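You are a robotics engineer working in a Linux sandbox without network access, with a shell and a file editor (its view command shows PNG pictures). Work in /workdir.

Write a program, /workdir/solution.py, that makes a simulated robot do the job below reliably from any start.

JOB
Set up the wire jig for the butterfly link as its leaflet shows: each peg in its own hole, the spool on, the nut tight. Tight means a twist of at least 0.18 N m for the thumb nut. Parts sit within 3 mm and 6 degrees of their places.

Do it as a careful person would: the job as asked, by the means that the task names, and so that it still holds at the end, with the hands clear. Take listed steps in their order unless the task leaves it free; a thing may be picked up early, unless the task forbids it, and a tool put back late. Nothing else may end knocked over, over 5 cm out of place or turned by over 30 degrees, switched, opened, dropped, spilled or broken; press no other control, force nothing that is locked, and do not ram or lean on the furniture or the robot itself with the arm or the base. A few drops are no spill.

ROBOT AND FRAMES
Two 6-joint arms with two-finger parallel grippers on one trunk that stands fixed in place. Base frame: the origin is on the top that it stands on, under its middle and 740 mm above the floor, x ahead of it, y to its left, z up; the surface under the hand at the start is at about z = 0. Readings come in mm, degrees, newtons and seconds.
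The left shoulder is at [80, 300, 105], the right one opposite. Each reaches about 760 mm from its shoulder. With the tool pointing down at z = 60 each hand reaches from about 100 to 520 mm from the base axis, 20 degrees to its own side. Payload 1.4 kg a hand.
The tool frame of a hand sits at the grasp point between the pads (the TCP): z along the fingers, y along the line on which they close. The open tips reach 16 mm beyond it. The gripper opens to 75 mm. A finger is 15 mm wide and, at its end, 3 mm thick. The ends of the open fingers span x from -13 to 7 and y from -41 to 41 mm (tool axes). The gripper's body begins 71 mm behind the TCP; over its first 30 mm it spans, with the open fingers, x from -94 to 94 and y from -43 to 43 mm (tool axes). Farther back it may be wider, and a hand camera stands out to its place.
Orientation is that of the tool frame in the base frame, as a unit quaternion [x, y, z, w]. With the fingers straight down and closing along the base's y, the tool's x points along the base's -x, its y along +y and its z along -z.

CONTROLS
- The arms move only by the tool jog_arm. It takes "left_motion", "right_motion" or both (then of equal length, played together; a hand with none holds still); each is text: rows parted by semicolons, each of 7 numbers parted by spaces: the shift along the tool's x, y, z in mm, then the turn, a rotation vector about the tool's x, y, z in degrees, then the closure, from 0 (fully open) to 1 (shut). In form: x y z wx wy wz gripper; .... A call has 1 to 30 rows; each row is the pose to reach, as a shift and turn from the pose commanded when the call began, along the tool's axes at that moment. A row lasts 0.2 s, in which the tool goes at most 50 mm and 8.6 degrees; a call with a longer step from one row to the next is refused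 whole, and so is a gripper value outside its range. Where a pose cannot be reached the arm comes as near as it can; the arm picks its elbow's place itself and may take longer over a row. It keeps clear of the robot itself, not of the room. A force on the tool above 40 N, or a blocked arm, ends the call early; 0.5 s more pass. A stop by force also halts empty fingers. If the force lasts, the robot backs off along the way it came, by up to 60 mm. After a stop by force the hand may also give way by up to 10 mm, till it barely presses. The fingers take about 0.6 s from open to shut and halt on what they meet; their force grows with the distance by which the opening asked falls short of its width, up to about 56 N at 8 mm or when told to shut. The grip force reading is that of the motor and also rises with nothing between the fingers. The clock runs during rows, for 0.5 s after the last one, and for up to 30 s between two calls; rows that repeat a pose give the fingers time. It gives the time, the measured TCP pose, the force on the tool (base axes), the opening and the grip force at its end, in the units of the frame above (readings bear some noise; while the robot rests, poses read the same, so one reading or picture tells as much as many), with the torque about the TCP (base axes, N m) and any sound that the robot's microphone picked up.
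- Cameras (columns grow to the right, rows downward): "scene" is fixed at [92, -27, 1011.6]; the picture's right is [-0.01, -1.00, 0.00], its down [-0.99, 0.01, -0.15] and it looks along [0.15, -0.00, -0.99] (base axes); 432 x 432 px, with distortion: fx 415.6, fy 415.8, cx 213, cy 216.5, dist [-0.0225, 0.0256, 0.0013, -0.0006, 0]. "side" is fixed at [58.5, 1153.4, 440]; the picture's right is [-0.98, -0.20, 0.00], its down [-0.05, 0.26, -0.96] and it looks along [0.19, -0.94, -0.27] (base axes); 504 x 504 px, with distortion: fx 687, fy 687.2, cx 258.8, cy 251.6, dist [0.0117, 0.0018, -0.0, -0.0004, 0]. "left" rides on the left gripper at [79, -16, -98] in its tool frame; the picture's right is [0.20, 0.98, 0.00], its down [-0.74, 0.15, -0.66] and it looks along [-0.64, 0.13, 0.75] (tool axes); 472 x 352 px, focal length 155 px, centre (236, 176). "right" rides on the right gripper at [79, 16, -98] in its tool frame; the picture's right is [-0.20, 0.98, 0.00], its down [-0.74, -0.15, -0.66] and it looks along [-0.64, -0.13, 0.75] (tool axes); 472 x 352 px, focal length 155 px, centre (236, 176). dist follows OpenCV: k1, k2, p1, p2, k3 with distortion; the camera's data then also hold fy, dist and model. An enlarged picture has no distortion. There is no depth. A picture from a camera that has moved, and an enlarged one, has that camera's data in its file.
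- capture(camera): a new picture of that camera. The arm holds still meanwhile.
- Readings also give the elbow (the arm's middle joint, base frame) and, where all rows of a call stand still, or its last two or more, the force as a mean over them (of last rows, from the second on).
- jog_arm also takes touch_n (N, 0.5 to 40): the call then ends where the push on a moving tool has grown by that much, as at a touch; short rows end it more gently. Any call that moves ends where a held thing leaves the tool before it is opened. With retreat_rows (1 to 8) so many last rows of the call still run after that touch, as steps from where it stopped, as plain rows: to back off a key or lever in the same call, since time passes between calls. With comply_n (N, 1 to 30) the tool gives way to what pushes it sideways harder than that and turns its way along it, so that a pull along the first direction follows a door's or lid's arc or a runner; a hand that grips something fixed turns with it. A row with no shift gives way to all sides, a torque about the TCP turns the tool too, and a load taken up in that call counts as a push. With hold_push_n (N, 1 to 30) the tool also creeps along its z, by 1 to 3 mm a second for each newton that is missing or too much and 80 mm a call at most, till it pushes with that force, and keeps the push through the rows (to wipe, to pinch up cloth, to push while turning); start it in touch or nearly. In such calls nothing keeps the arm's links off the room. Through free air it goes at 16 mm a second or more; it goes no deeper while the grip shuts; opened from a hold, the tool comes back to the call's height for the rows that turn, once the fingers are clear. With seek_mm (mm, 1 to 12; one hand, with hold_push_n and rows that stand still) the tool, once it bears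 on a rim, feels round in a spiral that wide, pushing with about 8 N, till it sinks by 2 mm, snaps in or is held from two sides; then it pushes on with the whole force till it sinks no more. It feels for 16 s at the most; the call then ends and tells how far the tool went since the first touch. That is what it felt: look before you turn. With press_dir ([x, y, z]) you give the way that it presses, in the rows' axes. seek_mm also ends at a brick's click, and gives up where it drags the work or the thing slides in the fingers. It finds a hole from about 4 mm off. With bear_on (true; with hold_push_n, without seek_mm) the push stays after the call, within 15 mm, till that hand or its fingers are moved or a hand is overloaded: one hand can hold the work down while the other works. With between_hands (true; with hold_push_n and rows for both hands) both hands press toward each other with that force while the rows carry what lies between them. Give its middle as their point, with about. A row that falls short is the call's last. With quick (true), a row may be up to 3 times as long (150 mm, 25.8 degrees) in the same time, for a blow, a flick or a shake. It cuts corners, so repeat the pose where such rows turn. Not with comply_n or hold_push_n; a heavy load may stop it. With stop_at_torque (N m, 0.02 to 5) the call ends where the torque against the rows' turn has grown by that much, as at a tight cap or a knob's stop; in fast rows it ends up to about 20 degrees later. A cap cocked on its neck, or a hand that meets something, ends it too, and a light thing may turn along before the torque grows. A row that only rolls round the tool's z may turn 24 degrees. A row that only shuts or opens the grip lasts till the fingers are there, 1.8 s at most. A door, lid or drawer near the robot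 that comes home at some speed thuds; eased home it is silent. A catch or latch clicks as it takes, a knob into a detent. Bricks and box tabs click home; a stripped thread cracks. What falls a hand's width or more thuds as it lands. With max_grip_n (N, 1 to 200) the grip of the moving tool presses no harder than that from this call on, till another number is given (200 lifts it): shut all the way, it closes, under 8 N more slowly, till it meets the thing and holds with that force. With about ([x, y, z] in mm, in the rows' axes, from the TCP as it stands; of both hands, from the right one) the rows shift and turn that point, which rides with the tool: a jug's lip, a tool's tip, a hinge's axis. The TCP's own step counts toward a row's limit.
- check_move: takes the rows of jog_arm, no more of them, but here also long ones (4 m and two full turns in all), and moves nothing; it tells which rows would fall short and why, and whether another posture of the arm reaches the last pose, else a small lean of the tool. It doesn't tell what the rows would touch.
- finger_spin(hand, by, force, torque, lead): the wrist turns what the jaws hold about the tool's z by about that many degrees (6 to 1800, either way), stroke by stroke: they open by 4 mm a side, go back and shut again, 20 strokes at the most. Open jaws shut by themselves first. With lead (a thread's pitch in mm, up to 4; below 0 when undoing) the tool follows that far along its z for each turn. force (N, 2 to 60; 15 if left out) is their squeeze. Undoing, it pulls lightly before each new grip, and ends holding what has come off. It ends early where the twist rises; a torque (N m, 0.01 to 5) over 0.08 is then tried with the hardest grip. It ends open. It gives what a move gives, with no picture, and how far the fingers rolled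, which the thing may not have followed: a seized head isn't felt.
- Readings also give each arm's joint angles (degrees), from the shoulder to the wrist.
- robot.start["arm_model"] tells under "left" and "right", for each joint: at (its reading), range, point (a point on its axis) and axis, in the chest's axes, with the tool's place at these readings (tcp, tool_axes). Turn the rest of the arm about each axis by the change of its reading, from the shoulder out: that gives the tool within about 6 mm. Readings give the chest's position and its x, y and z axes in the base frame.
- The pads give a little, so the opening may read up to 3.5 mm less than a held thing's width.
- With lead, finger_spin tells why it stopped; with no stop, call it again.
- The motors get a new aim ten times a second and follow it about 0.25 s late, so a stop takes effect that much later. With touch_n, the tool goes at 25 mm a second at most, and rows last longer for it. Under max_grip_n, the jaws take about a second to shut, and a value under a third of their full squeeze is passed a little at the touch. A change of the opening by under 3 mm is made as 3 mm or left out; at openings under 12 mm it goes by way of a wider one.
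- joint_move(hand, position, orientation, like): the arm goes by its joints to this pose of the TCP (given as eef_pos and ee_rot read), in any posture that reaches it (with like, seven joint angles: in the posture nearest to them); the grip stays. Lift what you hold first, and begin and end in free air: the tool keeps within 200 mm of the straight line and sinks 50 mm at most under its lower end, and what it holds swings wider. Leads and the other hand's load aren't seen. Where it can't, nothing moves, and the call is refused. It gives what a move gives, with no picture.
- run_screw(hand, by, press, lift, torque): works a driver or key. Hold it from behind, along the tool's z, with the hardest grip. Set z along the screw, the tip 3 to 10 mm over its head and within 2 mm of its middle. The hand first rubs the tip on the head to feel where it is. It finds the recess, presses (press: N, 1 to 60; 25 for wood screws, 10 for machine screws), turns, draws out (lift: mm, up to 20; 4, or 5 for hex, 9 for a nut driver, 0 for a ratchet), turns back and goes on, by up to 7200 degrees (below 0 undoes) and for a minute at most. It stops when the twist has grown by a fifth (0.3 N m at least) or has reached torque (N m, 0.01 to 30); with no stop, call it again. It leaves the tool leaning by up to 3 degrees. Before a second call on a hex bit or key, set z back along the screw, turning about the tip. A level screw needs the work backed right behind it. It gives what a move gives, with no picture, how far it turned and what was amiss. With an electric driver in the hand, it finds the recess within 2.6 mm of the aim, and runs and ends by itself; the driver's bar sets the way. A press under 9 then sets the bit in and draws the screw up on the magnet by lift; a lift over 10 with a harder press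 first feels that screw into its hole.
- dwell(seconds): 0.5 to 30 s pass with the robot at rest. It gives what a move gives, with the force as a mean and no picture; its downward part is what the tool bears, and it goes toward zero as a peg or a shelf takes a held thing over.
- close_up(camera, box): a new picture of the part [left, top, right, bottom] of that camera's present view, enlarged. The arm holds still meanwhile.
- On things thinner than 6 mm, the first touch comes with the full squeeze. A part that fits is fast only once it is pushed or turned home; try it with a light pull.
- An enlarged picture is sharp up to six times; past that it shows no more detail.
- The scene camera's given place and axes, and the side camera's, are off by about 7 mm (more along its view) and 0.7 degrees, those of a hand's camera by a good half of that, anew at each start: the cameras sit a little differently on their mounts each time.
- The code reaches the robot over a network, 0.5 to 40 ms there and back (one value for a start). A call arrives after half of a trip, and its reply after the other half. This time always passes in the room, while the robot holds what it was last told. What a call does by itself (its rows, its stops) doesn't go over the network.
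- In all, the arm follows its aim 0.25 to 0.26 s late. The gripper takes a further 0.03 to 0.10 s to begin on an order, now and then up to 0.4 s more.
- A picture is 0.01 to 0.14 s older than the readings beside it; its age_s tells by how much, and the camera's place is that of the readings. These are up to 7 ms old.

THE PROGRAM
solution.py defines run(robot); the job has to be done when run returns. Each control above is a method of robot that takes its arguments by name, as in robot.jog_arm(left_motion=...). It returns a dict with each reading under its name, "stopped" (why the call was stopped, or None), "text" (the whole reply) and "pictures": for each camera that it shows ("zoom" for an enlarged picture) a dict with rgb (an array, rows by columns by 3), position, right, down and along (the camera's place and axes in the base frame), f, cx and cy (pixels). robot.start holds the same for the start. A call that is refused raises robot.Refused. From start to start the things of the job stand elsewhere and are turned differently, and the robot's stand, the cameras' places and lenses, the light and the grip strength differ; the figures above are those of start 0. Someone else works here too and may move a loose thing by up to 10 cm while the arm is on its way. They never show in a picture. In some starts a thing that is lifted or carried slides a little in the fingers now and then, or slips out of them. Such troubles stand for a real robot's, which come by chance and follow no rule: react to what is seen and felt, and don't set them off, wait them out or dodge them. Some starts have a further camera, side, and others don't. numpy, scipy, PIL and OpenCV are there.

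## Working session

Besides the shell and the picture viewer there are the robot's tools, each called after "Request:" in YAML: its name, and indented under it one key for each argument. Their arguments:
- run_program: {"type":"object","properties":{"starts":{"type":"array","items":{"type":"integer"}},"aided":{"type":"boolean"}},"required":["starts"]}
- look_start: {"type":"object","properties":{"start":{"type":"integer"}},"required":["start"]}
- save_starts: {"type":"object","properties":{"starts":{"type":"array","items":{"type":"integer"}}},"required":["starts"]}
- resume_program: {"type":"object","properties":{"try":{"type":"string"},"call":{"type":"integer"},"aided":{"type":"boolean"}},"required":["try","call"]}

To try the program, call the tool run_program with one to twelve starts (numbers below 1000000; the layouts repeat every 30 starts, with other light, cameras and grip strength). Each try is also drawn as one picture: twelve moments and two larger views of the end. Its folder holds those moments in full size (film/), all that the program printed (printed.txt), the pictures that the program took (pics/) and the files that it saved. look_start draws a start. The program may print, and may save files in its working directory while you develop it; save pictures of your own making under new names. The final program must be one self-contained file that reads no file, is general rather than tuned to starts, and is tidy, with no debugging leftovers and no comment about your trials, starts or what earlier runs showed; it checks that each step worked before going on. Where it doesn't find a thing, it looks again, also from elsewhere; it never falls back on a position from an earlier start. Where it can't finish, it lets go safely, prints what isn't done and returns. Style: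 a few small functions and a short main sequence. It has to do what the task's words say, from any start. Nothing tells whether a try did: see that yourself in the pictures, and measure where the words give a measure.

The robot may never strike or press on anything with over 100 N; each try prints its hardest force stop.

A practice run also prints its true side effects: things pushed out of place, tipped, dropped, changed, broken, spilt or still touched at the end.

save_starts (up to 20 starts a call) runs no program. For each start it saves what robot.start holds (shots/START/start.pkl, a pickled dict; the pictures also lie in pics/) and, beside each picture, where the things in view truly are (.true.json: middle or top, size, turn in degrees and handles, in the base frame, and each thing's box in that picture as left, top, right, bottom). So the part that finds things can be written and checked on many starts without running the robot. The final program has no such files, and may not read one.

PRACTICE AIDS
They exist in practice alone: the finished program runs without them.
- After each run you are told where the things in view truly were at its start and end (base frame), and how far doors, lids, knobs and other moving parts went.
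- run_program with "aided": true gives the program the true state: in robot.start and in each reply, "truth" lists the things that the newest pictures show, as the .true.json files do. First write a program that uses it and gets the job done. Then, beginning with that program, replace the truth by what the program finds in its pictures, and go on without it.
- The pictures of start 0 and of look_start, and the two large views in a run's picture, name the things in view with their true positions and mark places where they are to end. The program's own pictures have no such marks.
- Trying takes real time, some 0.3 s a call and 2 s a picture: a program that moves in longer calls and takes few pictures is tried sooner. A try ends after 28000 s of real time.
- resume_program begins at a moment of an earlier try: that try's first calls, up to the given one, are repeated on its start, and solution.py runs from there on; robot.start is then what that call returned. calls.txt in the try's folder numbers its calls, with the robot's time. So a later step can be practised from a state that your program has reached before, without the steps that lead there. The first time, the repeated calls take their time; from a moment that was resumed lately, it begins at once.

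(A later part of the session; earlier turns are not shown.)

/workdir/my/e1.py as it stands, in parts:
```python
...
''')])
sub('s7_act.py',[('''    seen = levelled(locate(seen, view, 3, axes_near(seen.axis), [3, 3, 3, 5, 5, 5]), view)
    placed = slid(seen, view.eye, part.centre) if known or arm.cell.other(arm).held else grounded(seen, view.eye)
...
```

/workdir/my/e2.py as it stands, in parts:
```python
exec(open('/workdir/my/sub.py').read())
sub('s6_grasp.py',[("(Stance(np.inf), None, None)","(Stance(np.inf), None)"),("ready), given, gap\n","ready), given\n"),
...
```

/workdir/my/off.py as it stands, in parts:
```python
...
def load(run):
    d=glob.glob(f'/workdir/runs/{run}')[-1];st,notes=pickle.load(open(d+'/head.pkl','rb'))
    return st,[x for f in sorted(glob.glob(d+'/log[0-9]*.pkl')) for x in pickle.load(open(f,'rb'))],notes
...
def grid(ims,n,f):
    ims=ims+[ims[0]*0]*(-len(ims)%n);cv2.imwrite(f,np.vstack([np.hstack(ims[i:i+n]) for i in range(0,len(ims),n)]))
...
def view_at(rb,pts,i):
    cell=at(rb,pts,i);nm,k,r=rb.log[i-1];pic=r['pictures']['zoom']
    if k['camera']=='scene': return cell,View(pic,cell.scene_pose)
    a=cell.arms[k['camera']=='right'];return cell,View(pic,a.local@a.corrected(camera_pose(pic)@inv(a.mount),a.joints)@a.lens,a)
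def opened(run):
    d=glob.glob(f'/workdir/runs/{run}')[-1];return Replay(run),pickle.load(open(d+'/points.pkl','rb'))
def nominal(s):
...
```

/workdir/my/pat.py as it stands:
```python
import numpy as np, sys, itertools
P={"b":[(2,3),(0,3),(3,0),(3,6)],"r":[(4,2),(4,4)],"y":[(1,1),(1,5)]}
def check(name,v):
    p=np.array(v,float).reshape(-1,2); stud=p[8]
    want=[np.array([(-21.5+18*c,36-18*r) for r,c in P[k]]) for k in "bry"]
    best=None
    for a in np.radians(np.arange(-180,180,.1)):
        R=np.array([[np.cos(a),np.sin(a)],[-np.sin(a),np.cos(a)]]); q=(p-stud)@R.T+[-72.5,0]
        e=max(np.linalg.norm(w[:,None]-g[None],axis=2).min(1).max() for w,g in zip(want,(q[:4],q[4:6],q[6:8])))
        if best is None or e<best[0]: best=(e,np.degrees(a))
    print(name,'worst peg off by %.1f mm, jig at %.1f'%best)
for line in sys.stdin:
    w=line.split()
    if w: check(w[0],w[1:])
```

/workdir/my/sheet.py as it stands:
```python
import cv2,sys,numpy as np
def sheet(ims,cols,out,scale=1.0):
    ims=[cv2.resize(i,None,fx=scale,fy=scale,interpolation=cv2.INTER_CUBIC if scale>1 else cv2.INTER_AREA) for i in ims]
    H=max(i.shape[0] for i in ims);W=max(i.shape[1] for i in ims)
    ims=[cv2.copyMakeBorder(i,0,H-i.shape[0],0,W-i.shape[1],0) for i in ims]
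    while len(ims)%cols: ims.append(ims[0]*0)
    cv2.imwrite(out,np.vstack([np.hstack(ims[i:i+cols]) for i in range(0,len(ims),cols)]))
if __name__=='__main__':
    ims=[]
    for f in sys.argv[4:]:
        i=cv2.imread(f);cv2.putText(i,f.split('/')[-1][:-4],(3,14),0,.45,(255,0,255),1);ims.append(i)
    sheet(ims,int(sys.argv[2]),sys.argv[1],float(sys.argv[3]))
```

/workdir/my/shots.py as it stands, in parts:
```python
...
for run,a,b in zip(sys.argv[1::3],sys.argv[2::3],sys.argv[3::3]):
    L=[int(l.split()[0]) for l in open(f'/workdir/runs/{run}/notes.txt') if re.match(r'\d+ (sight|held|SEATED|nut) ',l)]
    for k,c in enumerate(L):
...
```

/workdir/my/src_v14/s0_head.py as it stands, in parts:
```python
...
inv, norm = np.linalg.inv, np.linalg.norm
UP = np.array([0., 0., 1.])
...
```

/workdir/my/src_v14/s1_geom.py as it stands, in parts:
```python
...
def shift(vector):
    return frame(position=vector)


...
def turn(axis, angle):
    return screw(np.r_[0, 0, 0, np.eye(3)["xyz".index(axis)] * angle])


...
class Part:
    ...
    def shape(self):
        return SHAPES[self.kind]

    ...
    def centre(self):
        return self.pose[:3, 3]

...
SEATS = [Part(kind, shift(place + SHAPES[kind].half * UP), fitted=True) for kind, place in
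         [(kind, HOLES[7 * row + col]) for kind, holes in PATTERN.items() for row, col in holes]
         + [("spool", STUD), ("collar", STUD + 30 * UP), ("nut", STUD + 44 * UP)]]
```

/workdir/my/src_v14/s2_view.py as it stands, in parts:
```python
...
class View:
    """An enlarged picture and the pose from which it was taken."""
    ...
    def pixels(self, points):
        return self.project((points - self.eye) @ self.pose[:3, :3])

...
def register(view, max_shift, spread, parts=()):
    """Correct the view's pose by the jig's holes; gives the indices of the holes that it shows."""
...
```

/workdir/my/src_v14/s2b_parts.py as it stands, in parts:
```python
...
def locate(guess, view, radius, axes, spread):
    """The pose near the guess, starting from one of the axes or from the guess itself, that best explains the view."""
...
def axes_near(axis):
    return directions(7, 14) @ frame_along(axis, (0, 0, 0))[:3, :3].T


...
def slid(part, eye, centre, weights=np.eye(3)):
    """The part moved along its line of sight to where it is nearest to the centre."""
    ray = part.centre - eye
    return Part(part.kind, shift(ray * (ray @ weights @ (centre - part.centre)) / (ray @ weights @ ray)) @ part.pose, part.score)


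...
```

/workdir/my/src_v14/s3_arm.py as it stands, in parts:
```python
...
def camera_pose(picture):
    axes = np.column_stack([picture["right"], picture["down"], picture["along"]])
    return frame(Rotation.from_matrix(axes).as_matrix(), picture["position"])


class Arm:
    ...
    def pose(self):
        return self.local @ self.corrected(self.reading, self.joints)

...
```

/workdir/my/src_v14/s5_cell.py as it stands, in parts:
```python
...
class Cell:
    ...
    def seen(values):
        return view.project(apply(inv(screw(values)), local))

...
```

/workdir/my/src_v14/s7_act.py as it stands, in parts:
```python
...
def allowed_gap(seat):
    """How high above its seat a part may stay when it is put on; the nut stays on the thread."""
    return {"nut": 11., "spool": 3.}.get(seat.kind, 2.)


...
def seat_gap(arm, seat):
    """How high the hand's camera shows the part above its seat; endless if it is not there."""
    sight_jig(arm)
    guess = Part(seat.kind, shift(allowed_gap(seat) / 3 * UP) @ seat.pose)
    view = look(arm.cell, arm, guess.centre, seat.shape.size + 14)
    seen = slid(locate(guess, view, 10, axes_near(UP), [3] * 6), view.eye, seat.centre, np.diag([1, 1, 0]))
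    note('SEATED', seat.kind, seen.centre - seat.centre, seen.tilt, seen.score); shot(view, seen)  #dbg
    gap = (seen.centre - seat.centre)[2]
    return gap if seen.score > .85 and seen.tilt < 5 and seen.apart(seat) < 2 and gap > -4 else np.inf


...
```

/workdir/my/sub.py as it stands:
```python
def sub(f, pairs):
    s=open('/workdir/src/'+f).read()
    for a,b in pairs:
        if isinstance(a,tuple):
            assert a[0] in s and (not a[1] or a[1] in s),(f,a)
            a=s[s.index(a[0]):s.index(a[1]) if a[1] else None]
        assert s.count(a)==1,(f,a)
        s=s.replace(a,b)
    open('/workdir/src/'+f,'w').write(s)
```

```bash
cd /workdir && cat > my/t124.py <<'E'
exec(open('/workdir/my/off.py').read())
d='/workdir/runs/062_start5039/pics/'
def pic(i):
    p=json.load(open(d+f'{i}_zoom.json'));p['rgb']=cv2.imread(d+f'{i}_zoom.png')[...,::-1].copy();return p
base=inv(shift([272,54.7,0])@turn('z',-82.2))
seat=[s for s in SEATS if s.kind=='collar'][0]
ims=[]
for i in (695,740,960):
    v=View(pic(i),base@camera_pose(pic(i)));b=v.pose
    n=len(register(v,16,(6,3),SEATS[:9]));n=len(register(v,14,(3,.7),SEATS[:9]))
    w=View(pic(i+1),v.pose@inv(b)@base@camera_pose(pic(i+1)))
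    g=Part('collar',shift(2/3*UP)@seat.pose)
    raw=locate(g,w,10,axes_near(UP),[3]*6);seen=slid(raw,w.eye,seat.centre,np.diag([1,1,0]))
    print(i,n,'eye',w.eye-seat.centre,'raw',raw.centre-seat.centre,'slid',seen.centre-seat.centre,round(seen.tilt,1),round(seen.score,2))
E
python3 my/t124.py; cat runs/05[1-9]*/notes.txt runs/060*/notes.txt runs/04*/notes.txt 2>/dev/null | grep "SEATED collar" | sed -E 's/[][]/ /g' | awk '$8>0.85{print $6}' | sort -n | tr '\n' ' '; echo;  cat runs/05[1-9]*/notes.txt runs/060*/notes.txt runs/04*/notes.txt 2>/dev/null | grep "SEATED spool" | sed -E 's/[][]/ /g' | awk '$8>0.85{print $6}' | sort -n | tr '\n' ' '; python3 - <<'E'
exec(open('/workdir/my/off.py').read())
print([(s.kind,s.centre[2]) for s in SEATS[-3:]])
E
```

```text
695 23 eye [ 14.98  -0.74 155.41] raw [ 0.39  0.12 -0.37] slid [ 0.01  0.14 -4.46] 0.5 2.2
740 13 eye [ 36.62 -66.72 143.94] raw [ 8.72 -1.05  1.62] slid [ 7.01  2.98 -7.11] 0.7 0.19
960 11 eye [-23.82 -58.36 148.64] raw [8.67 1.73 6.72] slid [ 5.98 -3.24 18.44] 0.6 0.12
-2.54 -1.99 -1.75 -1.71 -1.32 -1.27 -1.26 -1.08 -1.02 -0.94 -0.83 -0.81 -0.76 -0.73 -0.62 -0.42 -0.4 -0.36 -0.03 -0.02 0.1 0.11 0.23 0.33 0.34 0.45 0.55 0.64 0.67 0.69 0.9 0.94 1.18 
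-2.73 -2.2 -1.85 -1.12 -0.96 -0.96 -0.82 -0.73 -0.61 -0.61 -0.56 -0.54 -0.51 -0.49 -0.43 -0.42 -0.4 -0.37 -0.31 -0.27 -0.26 -0.19 -0.14 -0.14 -0.13 -0.13 -0.09 -0.07 0.14 0.16 0.17 0.46 0.48 0.51 1.07 2.1 [('spool', np.float64(43.0)), ('collar', np.float64(62.5)), ('nut', np.float64(76.5))]
```

```bash
cd /workdir && sed -n 150,185p src/s2_view.py | grep -v '#dbg'; cat > my/t125.py <<'E'
exec(open('/workdir/my/t124.py').read().split('ims=[]')[0])
ims=[]
for i in (695,740,960):
    res=[]
    for dx,dy,dz in itertools.product((-14,0,14),(-14,0,14),(-6,6)):
        v=View(pic(i),shift([dx,dy,dz])@base@camera_pose(pic(i)));b=base@camera_pose(pic(i))
        for sp in ((8,4),(8,4),(3,.7)): n=len(register(v,12,sp,SEATS[:9]))
        if n<6: continue
        w=View(pic(i+1),v.pose@inv(b)@base@camera_pose(pic(i+1)))
        g=Part('collar',shift(2/3*UP)@seat.pose)
        raw=locate(g,w,10,axes_near(UP),[3]*6);seen=slid(raw,w.eye,seat.centre,np.diag([1,1,0]))
        res.append((n,round(seen.score,2),raw.centre-seat.centre,seen.centre-seat.centre,round(seen.tilt,1)))
    for r in sorted(res,key=lambda r:-r[0]-5*r[1])[:3]: print(i,r)
    ims.append(cv2.resize(bgr(v),(472,352)))
grid(ims,3,'my/b.png')
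E
python3 my/t125.py
```

```text
    return view.pose @ screw(least_squares(errors, np.zeros(6), loss="soft_l1").x)


def register(view, max_shift, spread, parts=()):
    """Correct the view's pose by the jig's holes; gives the indices of the holes that it shows."""
    low, high = HOLES.min(0)[:2] - max_shift - 10, HOLES.max(0)[:2] + max_shift + 10
    spots = dark_spots(view, low, high)
    holes, chosen = match_grid(spots, max_shift) if max_shift > 15 else match_near(spots, max_shift, parts)
    if len(holes) < 5:
        return []
    view.pose = resect(view, HOLES[holes] - UP, view.pixels(spots[chosen]), spread)
    return holes


def grid_spots(view, middle, reach):
    """The dark spots about there whose nearest neighbours lie at the holes' spacing, and the heading of their rows."""
    spots = dark_spots(view, middle[:2] - reach, middle[:2] + reach, 2)
    links = (spots - spots[:, None]) @ [1, 1j, 0]
    linked = np.abs(np.abs(links) - 18) < 1.5
    in_grid = (linked.sum(1) >= 2) & ((np.abs(links) < 15).sum(1) == 1)
    return spots[in_grid], np.degrees(np.angle((links[linked & in_grid] ** 4).sum())) / 4


def jig_frame(view, middle):
    """The base in the jig's frame, or None. The stud's end is where the light plate goes on beyond the holes."""
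    spots, heading = grid_spots(view, middle, 125)
    for quarter in range(4 if len(spots) >= 31 else 0):
        base = shift(HOLES.mean(0) * [1, 1, 0]) @ turn("z", -heading - 90 * quarter) @ shift(-spots.mean(0) * [1, 1, 0])
        holes, chosen = match_grid(apply(base, spots), 40)
        if len(holes) < 31:
            continue
        base = shift((HOLES[holes] - apply(base, spots[chosen])).mean(0) * [1, 1, 0]) @ base
        ends = view.pixels(apply(inv(base), [[[x, y, PLATE_TOP] for y in range(-45, 46, 15)] for x in (-57, 23, 122)]))
        at_stud, between, beyond = np.median(sample(view.smooth, ends).mean(2), axis=1)
        if view.contains(ends).all() and at_stud > max(.65 * between, 1.25 * beyond):
695 (23, np.float64(2.2), array([ 0.39,  0.15, -0.32]), array([ 0.01,  0.17, -4.42]), np.float64(0.5))
695 (23, np.float64(2.19), array([ 0.39,  0.16, -0.33]), array([ 0.01,  0.18, -4.43]), np.float64(0.5))
695 (23, np.float64(2.19), array([ 0.39,  0.16, -0.39]), array([ 0.01,  0.18, -4.45]), np.float64(0.5))
740 (22, np.float64(2.03), array([ 0.1 ,  1.23, -0.03]), array([0.4 , 0.11, 2.34]), np.float64(0.1))
740 (22, np.float64(2.03), array([ 0.1 ,  1.23, -0.03]), array([0.4 , 0.11, 2.35]), np.float64(0.1))
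740 (22, np.float64(2.03), array([0.11, 1.2 , 0.04]), array([0.4 , 0.11, 2.36]), np.float64(0.1))
960 (18, np.float64(1.95), array([0.32, 0.23, 0.07]), array([ 0.1 , -0.07,  0.85]), np.float64(0.3))
960 (18, np.float64(1.94), array([0.32, 0.23, 0.07]), array([ 0.1 , -0.07,  0.85]), np.float64(0.3))
960 (18, np.float64(1.94), array([0.32, 0.23, 0.07]), array([ 0.1 , -0.07,  0.85]), np.float64(0.3))
```

View /workdir/my/b.png

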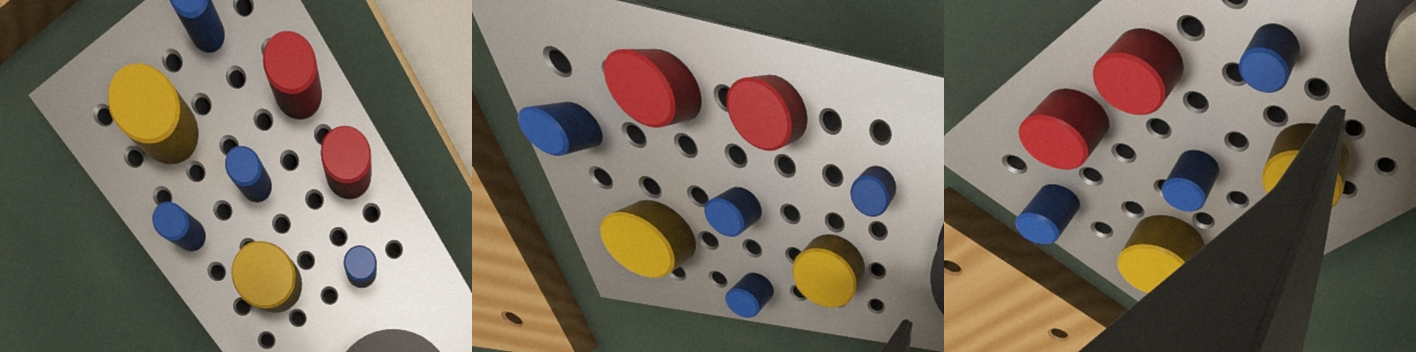

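```bash
cd /workdir && cat > my/t126.py <<'E'
exec(open('/workdir/my/off.py').read())
from multiprocessing import Pool
cv2.setNumThreads(1)
def one(run):
    out=[]
    try: rb,pts=opened(run)
    except Exception as e: return out
    for l in open(f'/workdir/runs/{run}/notes.txt'):
        w=l.replace('[',' ').replace(']',' ').split()
        if len(w)>7 and w[1]=='SEATED' and float(w[7])>.85:
            i,kind=int(w[0]),w[2]
            try: cell,v=view_at(rb,pts,i)
            except Exception as e: continue
            mid=np.array(v.rgb.shape[1::-1])/2
            seat=min((s for s in SEATS if s.kind==kind),key=lambda s:norm(v.pixels(s.centre)-mid))
            raw=locate(Part(kind,shift(allowed_gap(seat)/3*UP)@seat.pose),v,10,axes_near(UP),[3]*6)
            g=[(slid(raw,v.eye,np.r_[seat.centre[:2],raw.centre[2]],np.diag([1,1,k])).centre-seat.centre)[2] for k in (0,.03,.1,.25,1e3)]
            if abs(g[0]-float(w[5]))<.5: out.append((kind+('_up' if kind=='nut' and g[2]>3 else ''),run,i,g))
    return out
runs=[os.path.basename(d) for d in sorted(glob.glob('/workdir/runs/0[456]*')) if os.path.exists(d+'/points.pkl')]
with Pool(4) as p: R=sum(p.map(one,runs),[])
for k in sorted({r[0] for r in R}):
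    G=np.array([r[3] for r in R if r[0]==k]);print(k,len(G),'mean',G.mean(0),'sd',G.std(0),'min',G.min(0),'max',G.max(0))
E
time python3 my/t126.py
```

```text
blue 141 mean [0.24 0.24 0.23 0.23 0.21] sd [0.38 0.36 0.33 0.32 0.44] min [-0.36 -0.41 -0.58 -0.81 -1.48] max [3.12 2.92 2.57 2.13 1.66]
collar 33 mean [-0.39 -0.28 -0.2  -0.13  0.05] sd [0.92 0.74 0.62 0.5  0.31] min [-2.54 -1.61 -1.44 -1.2  -0.71] max [1.18 1.09 0.93 0.75 0.56]
nut 73 mean [-8.49 -7.38 -5.45 -3.03  3.18] sd [6.87 6.04 4.64 2.91 1.56] min [-15.97 -14.12 -10.91  -6.85   0.85] max [0.22 0.32 0.52 0.79 5.59]
nut_up 62 mean [6.84 6.99 7.26 7.63 8.84] sd [0.41 0.39 0.36 0.33 0.41] min [5.91 6.13 6.52 6.64 7.02] max [8.09 8.16 8.29 8.48 9.79]
red 70 mean [0.13 0.13 0.12 0.11 0.02] sd [0.28 0.28 0.29 0.31 0.51] min [-0.51 -0.52 -0.59 -1.   -2.47] max [1.22 1.19 1.15 1.08 0.93]
spool 36 mean [-0.36 -0.37 -0.41 -0.48 -0.72] sd [0.83 0.72 0.59 0.47 0.31] min [-2.73 -2.27 -1.81 -1.57 -1.43] max [ 2.1   1.79  1.33  0.85 -0.01]
yellow 70 mean [0.18 0.19 0.21 0.23 0.3 ] sd [0.35 0.34 0.31 0.29 0.32] min [-0.44 -0.41 -0.36 -0.28 -0.36] max [1.93 1.88 1.81 1.71 1.45]
real	0m53.638s
user	1m37.174s
sys	0m3.448s
```

```bash
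cd /workdir && cat > my/e3.py <<'E'
exec(open('/workdir/my/sub.py').read())
sub('s7_act.py',[('''    seen = slid(locate(guess, view, 10, axes_near(UP), [3] * 6), view.eye, seat.centre, np.diag([1, 1, 0]))
''','''    seen, has_play = locate(guess, view, 10, axes_near(UP), [3] * 6), seat.kind in ("spool", "collar")
    seen = slid(seen, view.eye, np.r_[seat.centre[:2], seen.centre[2]], np.diag([1, 1, .3 * has_play]))
''')])
E
python3 my/e3.py && bash my/final.sh && diff my/final_v5.py solution.py; cp solution.py my/final_v6.py; cp -r src my/src_v15; grep -cE "note\(|shot\(|#dbg|truth" solution.py
```

```text
1790c1790,1791
<     seen = slid(locate(guess, view, 10, axes_near(UP), [3] * 6), view.eye, seat.centre, np.diag([1, 1, 0]))
---
>     seen, has_play = locate(guess, view, 10, axes_near(UP), [3] * 6), seat.kind in ("spool", "collar")
>     seen = slid(seen, view.eye, np.r_[seat.centre[:2], seen.centre[2]], np.diag([1, 1, .3 * has_play]))
0
```

Request:
run_program:
  starts: [6003,6004,6005,6009,6012,6013,6016,6026,6028,6029]

```text
start 6003: the program ran to its end; ended at 1175 s after 877 calls; force stops 0; side effects: none; picture: runs/063_start6003/film.png
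truly, at the start (base frame, mm): small blue peg middle [220.0, -202.0, 15.0], turned 25.0 degrees; small blue peg middle [209.0, -172.0, 15.0], turned 36.0 degrees; small blue peg middle [462.0, -62.0, 25.0], turned 39.0 degrees; small blue peg middle [354.0, -378.0, 15.0], turned 100.0 degrees; medium red peg middle [416.0, -72.0, 25.0], turned 170.0 degrees; medium red peg middle [426.0, -290.0, 29.0], turned -76.0 degrees; large yellow peg middle [287.0, -372.0, 15.0], turned 44.0 degrees; large yellow peg middle [493.0, -167.0, 25.0], turned -157.0 degrees; copper wire spool middle [444.0, 2.0, 25.0], turned 24.0 degrees; brake collar middle [170.0, 28.0, 13.0], turned -82.0 degrees; thumb nut middle [141.0, 129.0, 11.0], turned -59.0 degrees; short brown ring cone middle [573.0, 313.0, 28.0], turned -76.0 degrees; green project board middle [341.0, -67.0, 13.0], turned -76.0 degrees; tall brown ring cone middle [592.0, 364.0, 40.0], turned -76.0 degrees; tall beige ring cone middle [566.0, 471.0, 40.0], turned -76.0 degrees; wire jig middle [291.0, -72.0, 46.0], turned -76.0 degrees
truly, at the end (base frame, mm): small blue peg middle [269.0, -54.0, 32.0], turned 20.0 degrees; small blue peg middle [333.0, -94.0, 32.0], turned 20.0 degrees; small blue peg middle [294.0, -160.0, 32.0], turned 24.0 degrees; small blue peg middle [299.0, -103.0, 32.0], turned 163.0 degrees; medium red peg middle [268.0, -129.0, 32.0], turned -86.0 degrees; medium red peg middle [259.0, -94.0, 32.0], turned 29.0 degrees; large yellow peg middle [308.0, -64.0, 32.0], turned 103.0 degrees; large yellow peg middle [324.0, -133.0, 32.0], turned -22.0 degrees; copper wire spool middle [275.0, 0.0, 43.0], turned 38.0 degrees; brake collar middle [274.0, -1.0, 62.0], turned -39.0 degrees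; thumb nut middle [274.0, -1.0, 74.0], turned 138.0 degrees; teal t-shirt middle [464.0, -595.0, 36.0], its own corners (two of the hem, then the upper outer ends) [[488.0, -671.0, 5.0], [463.0, -603.0, 5.0], [549.0, -524.0, 5.0], [403.0, -666.0, 5.0]], the middle of its top edge [467.0, -508.0, 9.0], 20% lying open; white basket middle [474.0, -596.0, 43.0], turned 14.0 degrees; green project board middle [341.0, -67.0, 13.0], turned -76.0 degrees; wire jig middle [291.0, -71.0, 46.0], turned -77.0 degrees
Trying again: the red peg is not where it was.

start 6004: the program ran to its end; ended at 1186 s after 836 calls; force stops 0; side effects: none; picture: runs/063_start6004/film.png
truly, at the start (base frame, mm): small blue peg middle [248.0, -244.0, 15.0], turned 172.0 degrees; small blue peg middle [256.0, -166.0, 25.0], turned 123.0 degrees; small blue peg middle [366.0, -14.0, 25.0], turned 24.0 degrees; small blue peg middle [126.0, -71.0, 15.0], turned -1.0 degrees; medium red peg middle [404.0, -44.0, 25.0], turned 51.0 degrees; medium red peg middle [509.0, -86.0, 25.0], turned 17.0 degrees; large yellow peg middle [293.0, -282.0, 15.0], turned 107.0 degrees; large yellow peg middle [260.0, 148.0, 25.0], turned -121.0 degrees; copper wire spool middle [228.0, 221.0, 25.0], turned -16.0 degrees; brake collar middle [140.0, 244.0, 13.0], turned 153.0 degrees; thumb nut middle [65.0, 112.0, 17.0], turned -27.0 degrees; short brown ring cone middle [309.0, 451.0, 28.0], turned -50.0 degrees; wire jig leaflet middle [485.0, 171.0, 133.0], turned -50.0 degrees; tall brown ring cone middle [303.0, 505.0, 40.0], turned -50.0 degrees; teal t-shirt middle [612.0, -412.0, 36.0], its own corners (two of the hem, then the upper outer ends) [[666.0, -470.0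, 5.0], [614.0, -419.0, 5.0], [656.0, -311.0, 5.0], [588.0, -503.0, 5.0]], the middle of its top edge [576.0, -333.0, 9.0], 20% lying open; white basket middle [621.0, -408.0, 43.0], turned 40.0 degrees
truly, at the end (base frame, mm): small blue peg middle [246.0, -44.0, 32.0], turned -147.0 degrees; small blue peg middle [197.0, -14.0, 32.0], turned 154.0 degrees; small blue peg middle [266.0, -97.0, 32.0], turned 24.0 degrees; small blue peg middle [273.0, -21.0, 32.0], turned -25.0 degrees; medium red peg middle [206.0, -53.0, 32.0], turned 155.0 degrees; medium red peg middle [230.0, -81.0, 32.0], turned 113.0 degrees; large yellow peg middle [282.0, -60.0, 32.0], turned 122.0 degrees; large yellow peg middle [236.0, -5.0, 32.0], turned -140.0 degrees; copper wire spool middle [179.0, 37.0, 43.0], turned 60.0 degrees; brake collar middle [179.0, 37.0, 62.0], turned -103.0 degrees; thumb nut middle [178.0, 37.0, 74.0], turned 56.0 degrees; short beige ring cone middle [238.0, 535.0, 28.0], turned -50.0 degrees; short brown ring cone middle [309.0, 451.0, 28.0], turned -50.0 degrees; tall brown ring cone middle [303.0, 505.0, 40.0], turned -50.0 degrees; wire jig leaflet middle [485.0, 171.0, 133.0], turned -50.0 degrees
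Trying again: the red peg is not where it was.
Trying again: stopped in row 4 (left hand): the held thing left the tool; the commanded pose is now the measured one.

start 6005: the program ran to its end; ended at 1316 s after 912 calls; force stops 0; side effects: none; picture: runs/063_start6005/film.png
truly, at the start (base frame, mm): small blue peg middle [176.0, -178.0, 15.0], turned -115.0 degrees; small blue peg middle [195.0, -206.0, 15.0], turned -140.0 degrees; small blue peg middle [291.0, 122.0, 25.0], turned -23.0 degrees; small blue peg middle [239.0, -318.0, 7.0], turned -52.0 degrees; medium red peg middle [310.0, 164.0, 25.0], turned 101.0 degrees; medium red peg middle [443.0, -230.0, 15.0], turned 35.0 degrees; large yellow peg middle [345.0, -342.0, 15.0], turned 5.0 degrees; large yellow peg middle [414.0, 11.0, 25.0], turned -141.0 degrees; copper wire spool middle [170.0, 174.0, 25.0], turned -20.0 degrees; brake collar middle [147.0, 82.0, 15.0], turned -146.0 degrees; thumb nut middle [-10.0, 87.0, 7.0], turned 14.0 degrees; short beige ring cone middle [294.0, 509.0, 28.0], turned -55.0 degrees; tall beige ring cone middle [293.0, 563.0, 40.0], turned -55.0 degrees; tall brown ring cone middle [356.0, 472.0, 40.0], turned -55.0 degrees; short brown ring cone middle [357.0, 418.0, 28.0], turned -55.0 degrees; teal t-shirt middle [579.0, -469.0, 36.0], its own corners (two of the hem, then the upper outer ends) [[628.0, -531.0, 5.0], [580.0, -476.0, 5.0], [632.0, -372.0, 5.0], [547.0, -557.0, 5.0]], the middle of its top edge [551.0, -386.0, 9.0], 20% lying open
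truly, at the end (base frame, mm): small blue peg middle [248.0, -68.0, 32.0], turned -99.0 degrees; small blue peg middle [278.0, -48.0, 32.0], turned -115.0 degrees; small blue peg middle [203.0, -34.0, 32.0], turned -69.0 degrees; small blue peg middle [264.0, -123.0, 32.0], turned -13.0 degrees; medium red peg middle [209.0, -74.0, 32.0], turned 56.0 degrees; medium red peg middle [229.0, -103.0, 32.0], turned -146.0 degrees; large yellow peg middle [243.0, -28.0, 32.0], turned 80.0 degrees; large yellow peg middle [283.0, -88.0, 32.0], turned -172.0 degrees; copper wire spool middle [189.0, 18.0, 43.0], turned 55.0 degrees; brake collar middle [189.0, 19.0, 62.0], turned -161.0 degrees; thumb nut middle [189.0, 18.0, 74.0], turned -47.0 degrees; short beige ring cone middle [294.0, 509.0, 28.0], turned -55.0 degrees; tall beige ring cone middle [293.0, 563.0, 40.0], turned -55.0 degrees; tall brown ring cone middle [356.0, 472.0, 40.0], turned -55.0 degrees; short brown ring cone middle [357.0, 418.0, 28.0], turned -55.0 degrees; wire jig middle [230.0, -42.0, 46.0], turned -56.0 degrees
Trying again: the blue peg is not where it was.
Trying again: stopped in row 1 (left hand): the held thing left the tool; the commanded pose is now the measured one.

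start 6009: the program ran to its end; ended at 1312 s after 958 calls; force stops 0; side effects: none; picture: runs/063_start6009/film.png
truly, at the start (base frame, mm): small blue peg middle [174.0, 115.0, 15.0], turned 89.0 degrees; small blue peg middle [182.0, -33.0, 15.0], turned -98.0 degrees; small blue peg middle [425.0, 69.0, 25.0], turned -22.0 degrees; small blue peg middle [151.0, 8.0, 15.0], turned -168.0 degrees; medium red peg middle [404.0, 130.0, 25.0], turned 120.0 degrees; medium red peg middle [429.0, -88.0, 20.0], turned -92.0 degrees; large yellow peg middle [190.0, -121.0, 15.0], turned 130.0 degrees; large yellow peg middle [376.0, 228.0, 25.0], turned 179.0 degrees; copper wire spool middle [420.0, 306.0, 25.0], turned -44.0 degrees; brake collar middle [190.0, 270.0, 11.0], turned 92.0 degrees; thumb nut middle [230.0, 401.0, 11.0], turned 39.0 degrees; teal t-shirt middle [342.0, -408.0, 36.0], its own corners (two of the hem, then the upper outer ends) [[347.0, -487.0, 5.0], [338.0, -415.0, 5.0], [440.0, -357.0, 5.0], [266.0, -464.0, 5.0]], the middle of its top edge [364.0, -324.0, 9.0], 20% lying open; white basket middle [351.0, -411.0, 43.0], turned 1.0 degrees; wire jig middle [288.0, 141.0, 46.0], turned -89.0 degrees; green project board middle [338.0, 134.0, 13.0], turned -89.0 degrees; wire jig leaflet middle [605.0, 149.0, 133.0], turned -88.0 degrees
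truly, at the end (base frame, mm): small blue peg middle [325.0, 109.0, 32.0], turned 120.0 degrees; small blue peg middle [270.0, 162.0, 32.0], turned -56.0 degrees; small blue peg middle [271.0, 54.0, 32.0], turned -130.0 degrees; small blue peg middle [288.0, 109.0, 32.0], turned -130.0 degrees; medium red peg middle [252.0, 126.0, 32.0], turned 14.0 degrees; medium red peg middle [253.0, 90.0, 32.0], turned 166.0 degrees; large yellow peg middle [307.0, 73.0, 32.0], turned 76.0 degrees; large yellow peg middle [306.0, 145.0, 32.0], turned 164.0 degrees; copper wire spool middle [287.0, 214.0, 43.0], turned -44.0 degrees; brake collar middle [287.0, 214.0, 62.0], turned -179.0 degrees; thumb nut middle [287.0, 213.0, 74.0], turned -28.0 degrees; teal t-shirt middle [342.0, -408.0, 36.0], its own corners (two of the hem, then the upper outer ends) [[347.0, -487.0, 5.0], [338.0, -415.0, 5.0], [440.0, -357.0, 5.0], [266.0, -464.0, 5.0]], the middle of its top edge [364.0, -324.0, 9.0], 20% lying open; white basket middle [351.0, -411.0, 43.0], turned 1.0 degrees; wire jig middle [288.0, 141.0, 46.0], turned -89.0 degrees; green project board middle [338.0, 134.0, 13.0], turned -89.0 degrees
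Trying again: stopped in row 5 (left hand): the held thing left the tool; the commanded pose is now the measured one.

start 6012: the program ran to its end; ended at 1220 s after 849 calls; force stops 0; side effects: none; picture: runs/063_start6012/film.png
truly, at the start (base frame, mm): small blue peg middle [204.0, -150.0, 15.0], turned -37.0 degrees; small blue peg middle [349.0, -276.0, 15.0], turned -21.0 degrees; small blue peg middle [401.0, 28.0, 25.0], turned 46.0 degrees; small blue peg middle [200.0, -55.0, 15.0], turned -64.0 degrees; medium red peg middle [469.0, 57.0, 25.0], turned 91.0 degrees; medium red peg middle [504.0, -193.0, 25.0], turned 62.0 degrees; large yellow peg middle [274.0, -274.0, 25.0], turned -139.0 degrees; large yellow peg middle [417.0, -79.0, 25.0], turned -59.0 degrees; copper wire spool middle [298.0, 210.0, 25.0], turned 7.0 degrees; brake collar middle [170.0, 60.0, 9.0], turned 158.0 degrees; thumb nut middle [140.0, 197.0, 9.0], turned -136.0 degrees; short brown ring cone middle [571.0, 390.0, 28.0], turned -76.0 degrees; teal t-shirt middle [467.0, -519.0, 36.0], its own corners (two of the hem, then the upper outer ends) [[490.0, -595.0, 5.0], [465.0, -526.0, 5.0], [551.0, -447.0, 5.0], [405.0, -591.0, 5.0]], the middle of its top edge [469.0, -432.0, 9.0], 20% lying open; tall brown ring cone middle [589.0, 441.0, 40.0], turned -76.0 degrees; white basket middle [477.0, -520.0, 43.0], turned 14.0 degrees; wire jig leaflet middle [588.0, 109.0, 133.0], turned -77.0 degrees
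truly, at the end (base frame, mm): small blue peg middle [298.0, -29.0, 32.0], turned 39.0 degrees; small blue peg middle [294.0, -85.0, 32.0], turned -83.0 degrees; small blue peg middle [268.0, 20.0, 32.0], turned 166.0 degrees; small blue peg middle [333.0, -20.0, 32.0], turned 57.0 degrees; medium red peg middle [268.0, -54.0, 32.0], turned 16.0 degrees; medium red peg middle [259.0, -20.0, 32.0], turned 152.0 degrees; large yellow peg middle [307.0, 11.0, 32.0], turned -110.0 degrees; large yellow peg middle [324.0, -59.0, 32.0], turned -58.0 degrees; copper wire spool middle [274.0, 73.0, 43.0], turned 40.0 degrees; brake collar middle [274.0, 74.0, 62.0], turned -125.0 degrees; thumb nut middle [273.0, 74.0, 74.0], turned -124.0 degrees; teal t-shirt middle [467.0, -519.0, 36.0], its own corners (two of the hem, then the upper outer ends) [[490.0, -595.0, 5.0], [465.0, -526.0, 5.0], [551.0, -447.0, 5.0], [405.0, -591.0, 5.0]], the middle of its top edge [469.0, -432.0, 9.0], 20% lying open; white basket middle [477.0, -520.0, 43.0], turned 14.0 degrees; short beige ring cone middle [544.0, 497.0, 28.0], turned -76.0 degrees
Trying again: stopped in row 6 (left hand): the held thing left the tool; the commanded pose is now the measured one.
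Trying again: stopped in row 4 (left hand): the held thing left the tool; the commanded pose is now the measured one.
Trying again: the collar is not where it was.

start 6013: the program ran to its end; ended at 1640 s after 1162 calls; force stops 0; side effects: none; picture: runs/063_start6013/film.png
truly, at the start (base frame, mm): small blue peg middle [320.0, -246.0, 15.0], turned -76.0 degrees; small blue peg middle [275.0, -76.0, 18.0], turned -32.0 degrees; small blue peg middle [401.0, 87.0, 25.0], turned -60.0 degrees; small blue peg middle [234.0, -63.0, 25.0], turned 123.0 degrees; medium red peg middle [381.0, -14.0, 25.0], turned 76.0 degrees; medium red peg middle [394.0, -227.0, 10.0], turned -8.0 degrees; large yellow peg middle [282.0, -257.0, 15.0], turned -28.0 degrees; large yellow peg middle [472.0, 181.0, 25.0], turned -48.0 degrees; copper wire spool middle [348.0, 218.0, 25.0], turned 176.0 degrees; brake collar middle [335.0, 323.0, 9.0], turned 177.0 degrees; thumb nut middle [195.0, 211.0, 17.0], turned -33.0 degrees; teal t-shirt middle [407.0, -490.0, 36.0], its own corners (two of the hem, then the upper outer ends) [[421.0, -568.0, 5.0], [405.0, -497.0, 5.0], [500.0, -430.0, 5.0], [337.0, -553.0, 5.0]], the middle of its top edge [421.0, -404.0, 9.0], 20% lying open; white basket middle [417.0, -492.0, 43.0], turned 6.0 degrees; short brown ring cone middle [629.0, 397.0, 28.0], turned -84.0 degrees; wire jig middle [300.0, 51.0, 46.0], turned -84.0 degrees; wire jig leaflet middle [619.0, 79.0, 133.0], turned -84.0 degrees
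truly, at the end (base frame, mm): small blue peg middle [305.0, 19.0, 32.0], turned 15.0 degrees; small blue peg middle [293.0, -37.0, 32.0], turned 141.0 degrees; small blue peg middle [281.0, 71.0, 32.0], turned 23.0 degrees; small blue peg middle [340.0, 23.0, 32.0], turned 47.0 degrees; medium red peg middle [267.0, 33.0, 32.0], turned -56.0 degrees; medium red peg middle [271.0, -3.0, 32.0], turned 132.0 degrees; large yellow peg middle [319.0, 56.0, 32.0], turned 124.0 degrees; large yellow peg middle [326.0, -15.0, 32.0], turned -32.0 degrees; copper wire spool middle [294.0, 123.0, 43.0], turned -161.0 degrees; brake collar middle [293.0, 123.0, 62.0], turned 81.0 degrees; thumb nut middle [293.0, 123.0, 74.0], turned 48.0 degrees; teal t-shirt middle [407.0, -490.0, 36.0], its own corners (two of the hem, then the upper outer ends) [[421.0, -568.0, 5.0], [405.0, -497.0, 5.0], [500.0, -430.0, 5.0], [337.0, -553.0, 5.0]], the middle of its top edge [421.0, -404.0, 9.0], 20% lying open; white basket middle [417.0, -492.0, 43.0], turned 6.0 degrees; wire jig middle [301.0, 51.0, 46.0], turned -84.0 degrees
Trying again: the blue peg sits badly in the fingers.
Trying again: stopped in row 5 (right hand): the held thing left the tool; the commanded pose is now the measured one.
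Trying again: stopped in row 4 (right hand): the held thing left the tool; the commanded pose is now the measured one.

start 6016: the program ran to its end; ended at 1242 s after 912 calls; force stops 0; side effects: none; picture: runs/063_start6016/film.png
truly, at the start (base frame, mm): small blue peg middle [331.0, -311.0, 7.0], turned -166.0 degrees; small blue peg middle [231.0, -254.0, 17.0], turned -75.0 degrees; small blue peg middle [452.0, -169.0, 25.0], turned -6.0 degrees; small blue peg middle [156.0, -90.0, 15.0], turned 20.0 degrees; medium red peg middle [452.0, -112.0, 25.0], turned -128.0 degrees; medium red peg middle [459.0, -226.0, 25.0], turned 153.0 degrees; large yellow peg middle [308.0, -335.0, 15.0], turned -86.0 degrees; large yellow peg middle [441.0, 3.0, 25.0], turned -73.0 degrees; copper wire spool middle [332.0, 128.0, 25.0], turned 35.0 degrees; brake collar middle [138.0, 84.0, 15.0], turned -144.0 degrees; thumb nut middle [129.0, 231.0, 12.0], turned 9.0 degrees; short brown ring cone middle [534.0, 377.0, 28.0], turned -77.0 degrees; short beige ring cone middle [509.0, 484.0, 28.0], turned -77.0 degrees; teal t-shirt middle [423.0, -531.0, 36.0], its own corners (two of the hem, then the upper outer ends) [[445.0, -607.0, 5.0], [421.0, -538.0, 5.0], [507.0, -460.0, 5.0], [361.0, -602.0, 5.0]], the middle of its top edge [426.0, -444.0, 9.0], 20% lying open; white basket middle [432.0, -532.0, 43.0], turned 13.0 degrees; tall beige ring cone middle [527.0, 534.0, 40.0], turned -77.0 degrees
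truly, at the end (base frame, mm): small blue peg middle [253.0, -96.0, 32.0], turned 154.0 degrees; small blue peg middle [228.0, 9.0, 32.0], turned 112.0 degrees; small blue peg middle [293.0, -30.0, 32.0], turned 116.0 degrees; small blue peg middle [258.0, -39.0, 32.0], turned 19.0 degrees; medium red peg middle [219.0, -30.0, 32.0], turned -158.0 degrees; medium red peg middle [228.0, -65.0, 32.0], turned -175.0 degrees; large yellow peg middle [268.0, 0.0, 32.0], turned -28.0 degrees; large yellow peg middle [284.0, -70.0, 32.0], turned -87.0 degrees; copper wire spool middle [234.0, 64.0, 43.0], turned 75.0 degrees; brake collar middle [234.0, 63.0, 62.0], turned -21.0 degrees; thumb nut middle [234.0, 63.0, 74.0], turned 142.0 degrees; teal t-shirt middle [423.0, -531.0, 36.0], its own corners (two of the hem, then the upper outer ends) [[445.0, -607.0, 5.0], [421.0, -538.0, 5.0], [507.0, -460.0, 5.0], [361.0, -602.0, 5.0]], the middle of its top edge [426.0, -444.0, 9.0], 20% lying open; white basket middle [432.0, -532.0, 43.0], turned 13.0 degrees; short beige ring cone middle [509.0, 484.0, 28.0], turned -77.0 degrees; short brown ring cone middle [534.0, 377.0, 28.0], turned -77.0 degrees; tall beige ring cone middle [527.0, 534.0, 40.0], turned -77.0 degrees

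start 6026: the program ran to its end; ended at 1105 s after 785 calls; force stops 0; side effects: none; picture: runs/063_start6026/film.png
truly, at the start (base frame, mm): small blue peg middle [405.0, -363.0, 15.0], turned 141.0 degrees; small blue peg middle [159.0, -89.0, 7.0], turned 67.0 degrees; small blue peg middle [425.0, -18.0, 25.0], turned 93.0 degrees; small blue peg middle [185.0, -137.0, 15.0], turned -38.0 degrees; medium red peg middle [460.0, -99.0, 25.0], turned 69.0 degrees; medium red peg middle [458.0, -337.0, 15.0], turned -120.0 degrees; large yellow peg middle [293.0, -406.0, 13.0], turned -48.0 degrees; large yellow peg middle [469.0, -146.0, 25.0], turned 95.0 degrees; copper wire spool middle [382.0, 81.0, 25.0], turned -44.0 degrees; brake collar middle [227.0, 134.0, 15.0], turned -136.0 degrees; thumb nut middle [143.0, 113.0, 17.0], turned 52.0 degrees; short brown ring cone middle [563.0, 291.0, 28.0], turned -76.0 degrees; short beige ring cone middle [536.0, 398.0, 28.0], turned -76.0 degrees; tall brown ring cone middle [581.0, 342.0, 40.0], turned -76.0 degrees; green project board middle [333.0, -91.0, 13.0], turned -76.0 degrees; wire jig middle [282.0, -95.0, 46.0], turned -76.0 degrees
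truly, at the end (base frame, mm): small blue peg middle [325.0, -118.0, 32.0], turned -129.0 degrees; small blue peg middle [285.0, -183.0, 32.0], turned -175.0 degrees; small blue peg middle [260.0, -78.0, 32.0], turned 109.0 degrees; small blue peg middle [290.0, -126.0, 32.0], turned -48.0 degrees; medium red peg middle [251.0, -118.0, 32.0], turned 42.0 degrees; medium red peg middle [259.0, -152.0, 32.0], turned 151.0 degrees; large yellow peg middle [316.0, -157.0, 32.0], turned 154.0 degrees; large yellow peg middle [299.0, -87.0, 32.0], turned 124.0 degrees; copper wire spool middle [265.0, -25.0, 43.0], turned -3.0 degrees; brake collar middle [265.0, -24.0, 62.0], turned -56.0 degrees; thumb nut middle [265.0, -25.0, 74.0], turned 119.0 degrees; green project board middle [333.0, -90.0, 13.0], turned -76.0 degrees; wire jig middle [282.0, -95.0, 46.0], turned -76.0 degrees; teal t-shirt middle [459.0, -618.0, 36.0], its own corners (two of the hem, then the upper outer ends) [[482.0, -693.0, 5.0], [457.0, -625.0, 5.0], [543.0, -546.0, 5.0], [397.0, -689.0, 5.0]], the middle of its top edge [461.0, -531.0, 9.0], 20% lying open; white basket middle [469.0, -618.0, 43.0], turned 14.0 degrees; short beige ring cone middle [536.0, 398.0, 28.0], turned -76.0 degrees

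start 6028: the program ran to its end; ended at 1243 s after 920 calls; force stops 0; side effects: none; picture: runs/063_start6028/film.png
truly, at the start (base frame, mm): small blue peg middle [297.0, -312.0, 15.0], turned -117.0 degrees; small blue peg middle [194.0, -161.0, 25.0], turned 159.0 degrees; small blue peg middle [410.0, 89.0, 25.0], turned 107.0 degrees; small blue peg middle [293.0, -273.0, 7.0], turned -139.0 degrees; medium red peg middle [402.0, -4.0, 25.0], turned 93.0 degrees; medium red peg middle [377.0, -247.0, 20.0], turned -97.0 degrees; large yellow peg middle [172.0, -223.0, 25.0], turned 117.0 degrees; large yellow peg middle [403.0, -208.0, 25.0], turned -45.0 degrees; copper wire spool middle [426.0, 212.0, 25.0], turned 149.0 degrees; brake collar middle [336.0, 294.0, 5.0], turned 169.0 degrees; thumb nut middle [200.0, 215.0, 11.0], turned 88.0 degrees; short white ring cone middle [593.0, -400.0, 28.0], turned -97.0 degrees; tall white ring cone middle [628.0, -359.0, 40.0], turned -97.0 degrees; teal t-shirt middle [256.0, -528.0, 36.0], its own corners (two of the hem, then the upper outer ends) [[251.0, -607.0, 5.0], [251.0, -534.0, 5.0], [359.0, -491.0, 5.0], [173.0, -573.0, 5.0]], the middle of its top edge [288.0, -447.0, 9.0], 20% lying open; white basket middle [264.0, -532.0, 43.0], turned -7.0 degrees; short brown ring cone middle [675.0, 285.0, 28.0], turned -97.0 degrees
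truly, at the end (base frame, mm): small blue peg middle [272.0, -9.0, 32.0], turned -55.0 degrees; small blue peg middle [308.0, -14.0, 32.0], turned -153.0 degrees; small blue peg middle [261.0, 47.0, 32.0], turned 90.0 degrees; small blue peg middle [248.0, -60.0, 32.0], turned 115.0 degrees; medium red peg middle [239.0, 13.0, 32.0], turned -158.0 degrees; medium red peg middle [235.0, -23.0, 32.0], turned -118.0 degrees; large yellow peg middle [295.0, 24.0, 32.0], turned 162.0 degrees; large yellow peg middle [286.0, -47.0, 32.0], turned -33.0 degrees; copper wire spool middle [285.0, 95.0, 43.0], turned 88.0 degrees; brake collar middle [285.0, 95.0, 62.0], turned 151.0 degrees; thumb nut middle [285.0, 95.0, 74.0], turned -157.0 degrees; teal t-shirt middle [256.0, -528.0, 36.0], its own corners (two of the hem, then the upper outer ends) [[251.0, -607.0, 5.0], [251.0, -534.0, 5.0], [359.0, -491.0, 5.0], [173.0, -573.0, 5.0]], the middle of its top edge [288.0, -447.0, 9.0], 20% lying open; white basket middle [264.0, -532.0, 43.0], turned -7.0 degrees; green project board middle [325.0, 9.0, 13.0], turned -97.0 degrees
Trying again: stopped in row 3 (right hand): the held thing left the tool; the commanded pose is now the measured one.

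start 6029: the program ran to its end; ended at 1062 s after 797 calls; force stops 0; side effects: none; picture: runs/063_start6029/film.png
truly, at the start (base frame, mm): small blue peg middle [199.0, -35.0, 25.0], turned -163.0 degrees; small blue peg middle [176.0, 0.0, 15.0], turned 33.0 degrees; small blue peg middle [430.0, -127.0, 25.0], turned 41.0 degrees; small blue peg middle [233.0, -146.0, 25.0], turned 118.0 degrees; medium red peg middle [457.0, -70.0, 25.0], turned -11.0 degrees; medium red peg middle [384.0, -175.0, 29.0], turned -82.0 degrees; large yellow peg middle [280.0, -277.0, 15.0], turned -90.0 degrees; large yellow peg middle [421.0, 1.0, 25.0], turned -12.0 degrees; copper wire spool middle [362.0, 108.0, 25.0], turned -171.0 degrees; brake collar middle [247.0, 320.0, 9.0], turned 150.0 degrees; thumb nut middle [137.0, 203.0, 7.0], turned -49.0 degrees; teal t-shirt middle [393.0, -483.0, 36.0], its own corners (two of the hem, then the upper outer ends) [[409.0, -561.0, 5.0], [391.0, -491.0, 5.0], [484.0, -421.0, 5.0], [325.0, -548.0, 5.0]], the middle of its top edge [404.0, -397.0, 9.0], 20% lying open; white basket middle [403.0, -485.0, 43.0], turned 8.0 degrees; short brown ring cone middle [590.0, 410.0, 28.0], turned -82.0 degrees; wire jig leaflet middle [579.0, 121.0, 133.0], turned -84.0 degrees; wire jig middle [271.0, 54.0, 46.0], turned -82.0 degrees
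truly, at the end (base frame, mm): small blue peg middle [276.0, 22.0, 32.0], turned -139.0 degrees; small blue peg middle [312.0, 27.0, 32.0], turned 62.0 degrees; small blue peg middle [251.0, 73.0, 32.0], turned 86.0 degrees; small blue peg middle [265.0, -34.0, 32.0], turned 130.0 degrees; medium red peg middle [243.0, 0.0, 32.0], turned 20.0 degrees; medium red peg middle [238.0, 35.0, 32.0], turned 55.0 degrees; large yellow peg middle [299.0, -11.0, 32.0], turned 6.0 degrees; large yellow peg middle [289.0, 61.0, 32.0], turned -27.0 degrees; copper wire spool middle [262.0, 126.0, 43.0], turned -165.0 degrees; brake collar middle [262.0, 126.0, 62.0], turned 41.0 degrees; thumb nut middle [262.0, 126.0, 74.0], turned -35.0 degrees; teal t-shirt middle [393.0, -483.0, 36.0], its own corners (two of the hem, then the upper outer ends) [[409.0, -561.0, 5.0], [391.0, -491.0, 5.0], [484.0, -421.0, 5.0], [325.0, -548.0, 5.0]], the middle of its top edge [404.0, -397.0, 9.0], 20% lying open; white basket middle [403.0, -485.0, 43.0], turned 8.0 degrees; wire jig middle [272.0, 55.0, 46.0], turned -82.0 degrees
Trying again: the spool is not where it was.
```

```bash
cd /workdir && python3 my/pat.py <<'E'
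6003 269 -54 333 -94 294 -160 299 -103 268 -129 259 -94 308 -64 324 -133 275 0
6004 246 -44 197 -14 266 -97 273 -21 206 -53 230 -81 282 -60 236 -5 179 37
6005 248 -68 278 -48 203 -34 264 -123 209 -74 229 -103 243 -28 283 -88 189 18
6009 325 109 270 162 271 54 288 109 252 126 253 90 307 73 306 145 287 214
6012 298 -29 294 -85 268 20 333 -20 268 -54 259 -20 307 11 324 -59 274 73
6013 305 19 293 -37 281 71 340 23 267 33 271 -3 319 56 326 -15 294 123
6016 253 -96 228 9 293 -30 258 -39 219 -30 228 -65 268 0 284 -70 234 64
6026 325 -118 285 -183 260 -78 290 -126 251 -118 259 -152 316 -157 299 -87 265 -25
6028 272 -9 308 -14 261 47 248 -60 239 13 235 -23 295 24 286 -47 285 95
6029 276 22 312 27 251 73 265 -34 243 0 238 35 299 -11 289 61 262 126
E
cat runs/063*/printed.txt | sed -E 's/in row [0-9]+ \([a-z]+ hand\)//; s/the (blue peg|red peg|yellow peg|spool|collar|nut)/X/' | sort | uniq -c; cmp solution.py runs/063_start6003/solution.py && echo same-as-tested
```

```text
6003 worst peg off by 1.3 mm, jig at -77.0
6004 worst peg off by 0.8 mm, jig at -50.6
6005 worst peg off by 0.8 mm, jig at -55.5
6009 worst peg off by 0.8 mm, jig at -89.2
6012 worst peg off by 1.1 mm, jig at -76.5
6013 worst peg off by 0.9 mm, jig at -84.2
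6016 worst peg off by 1.3 mm, jig at -76.6
6026 worst peg off by 1.0 mm, jig at -76.3
6028 worst peg off by 0.7 mm, jig at -96.9
6029 worst peg off by 0.9 mm, jig at -82.2
      5 Trying again: X is not where it was.
      1 Trying again: X sits badly in the fingers.
      8 Trying again: stopped : the held thing left the tool; the commanded pose is now the measured one.
same-as-tested
```

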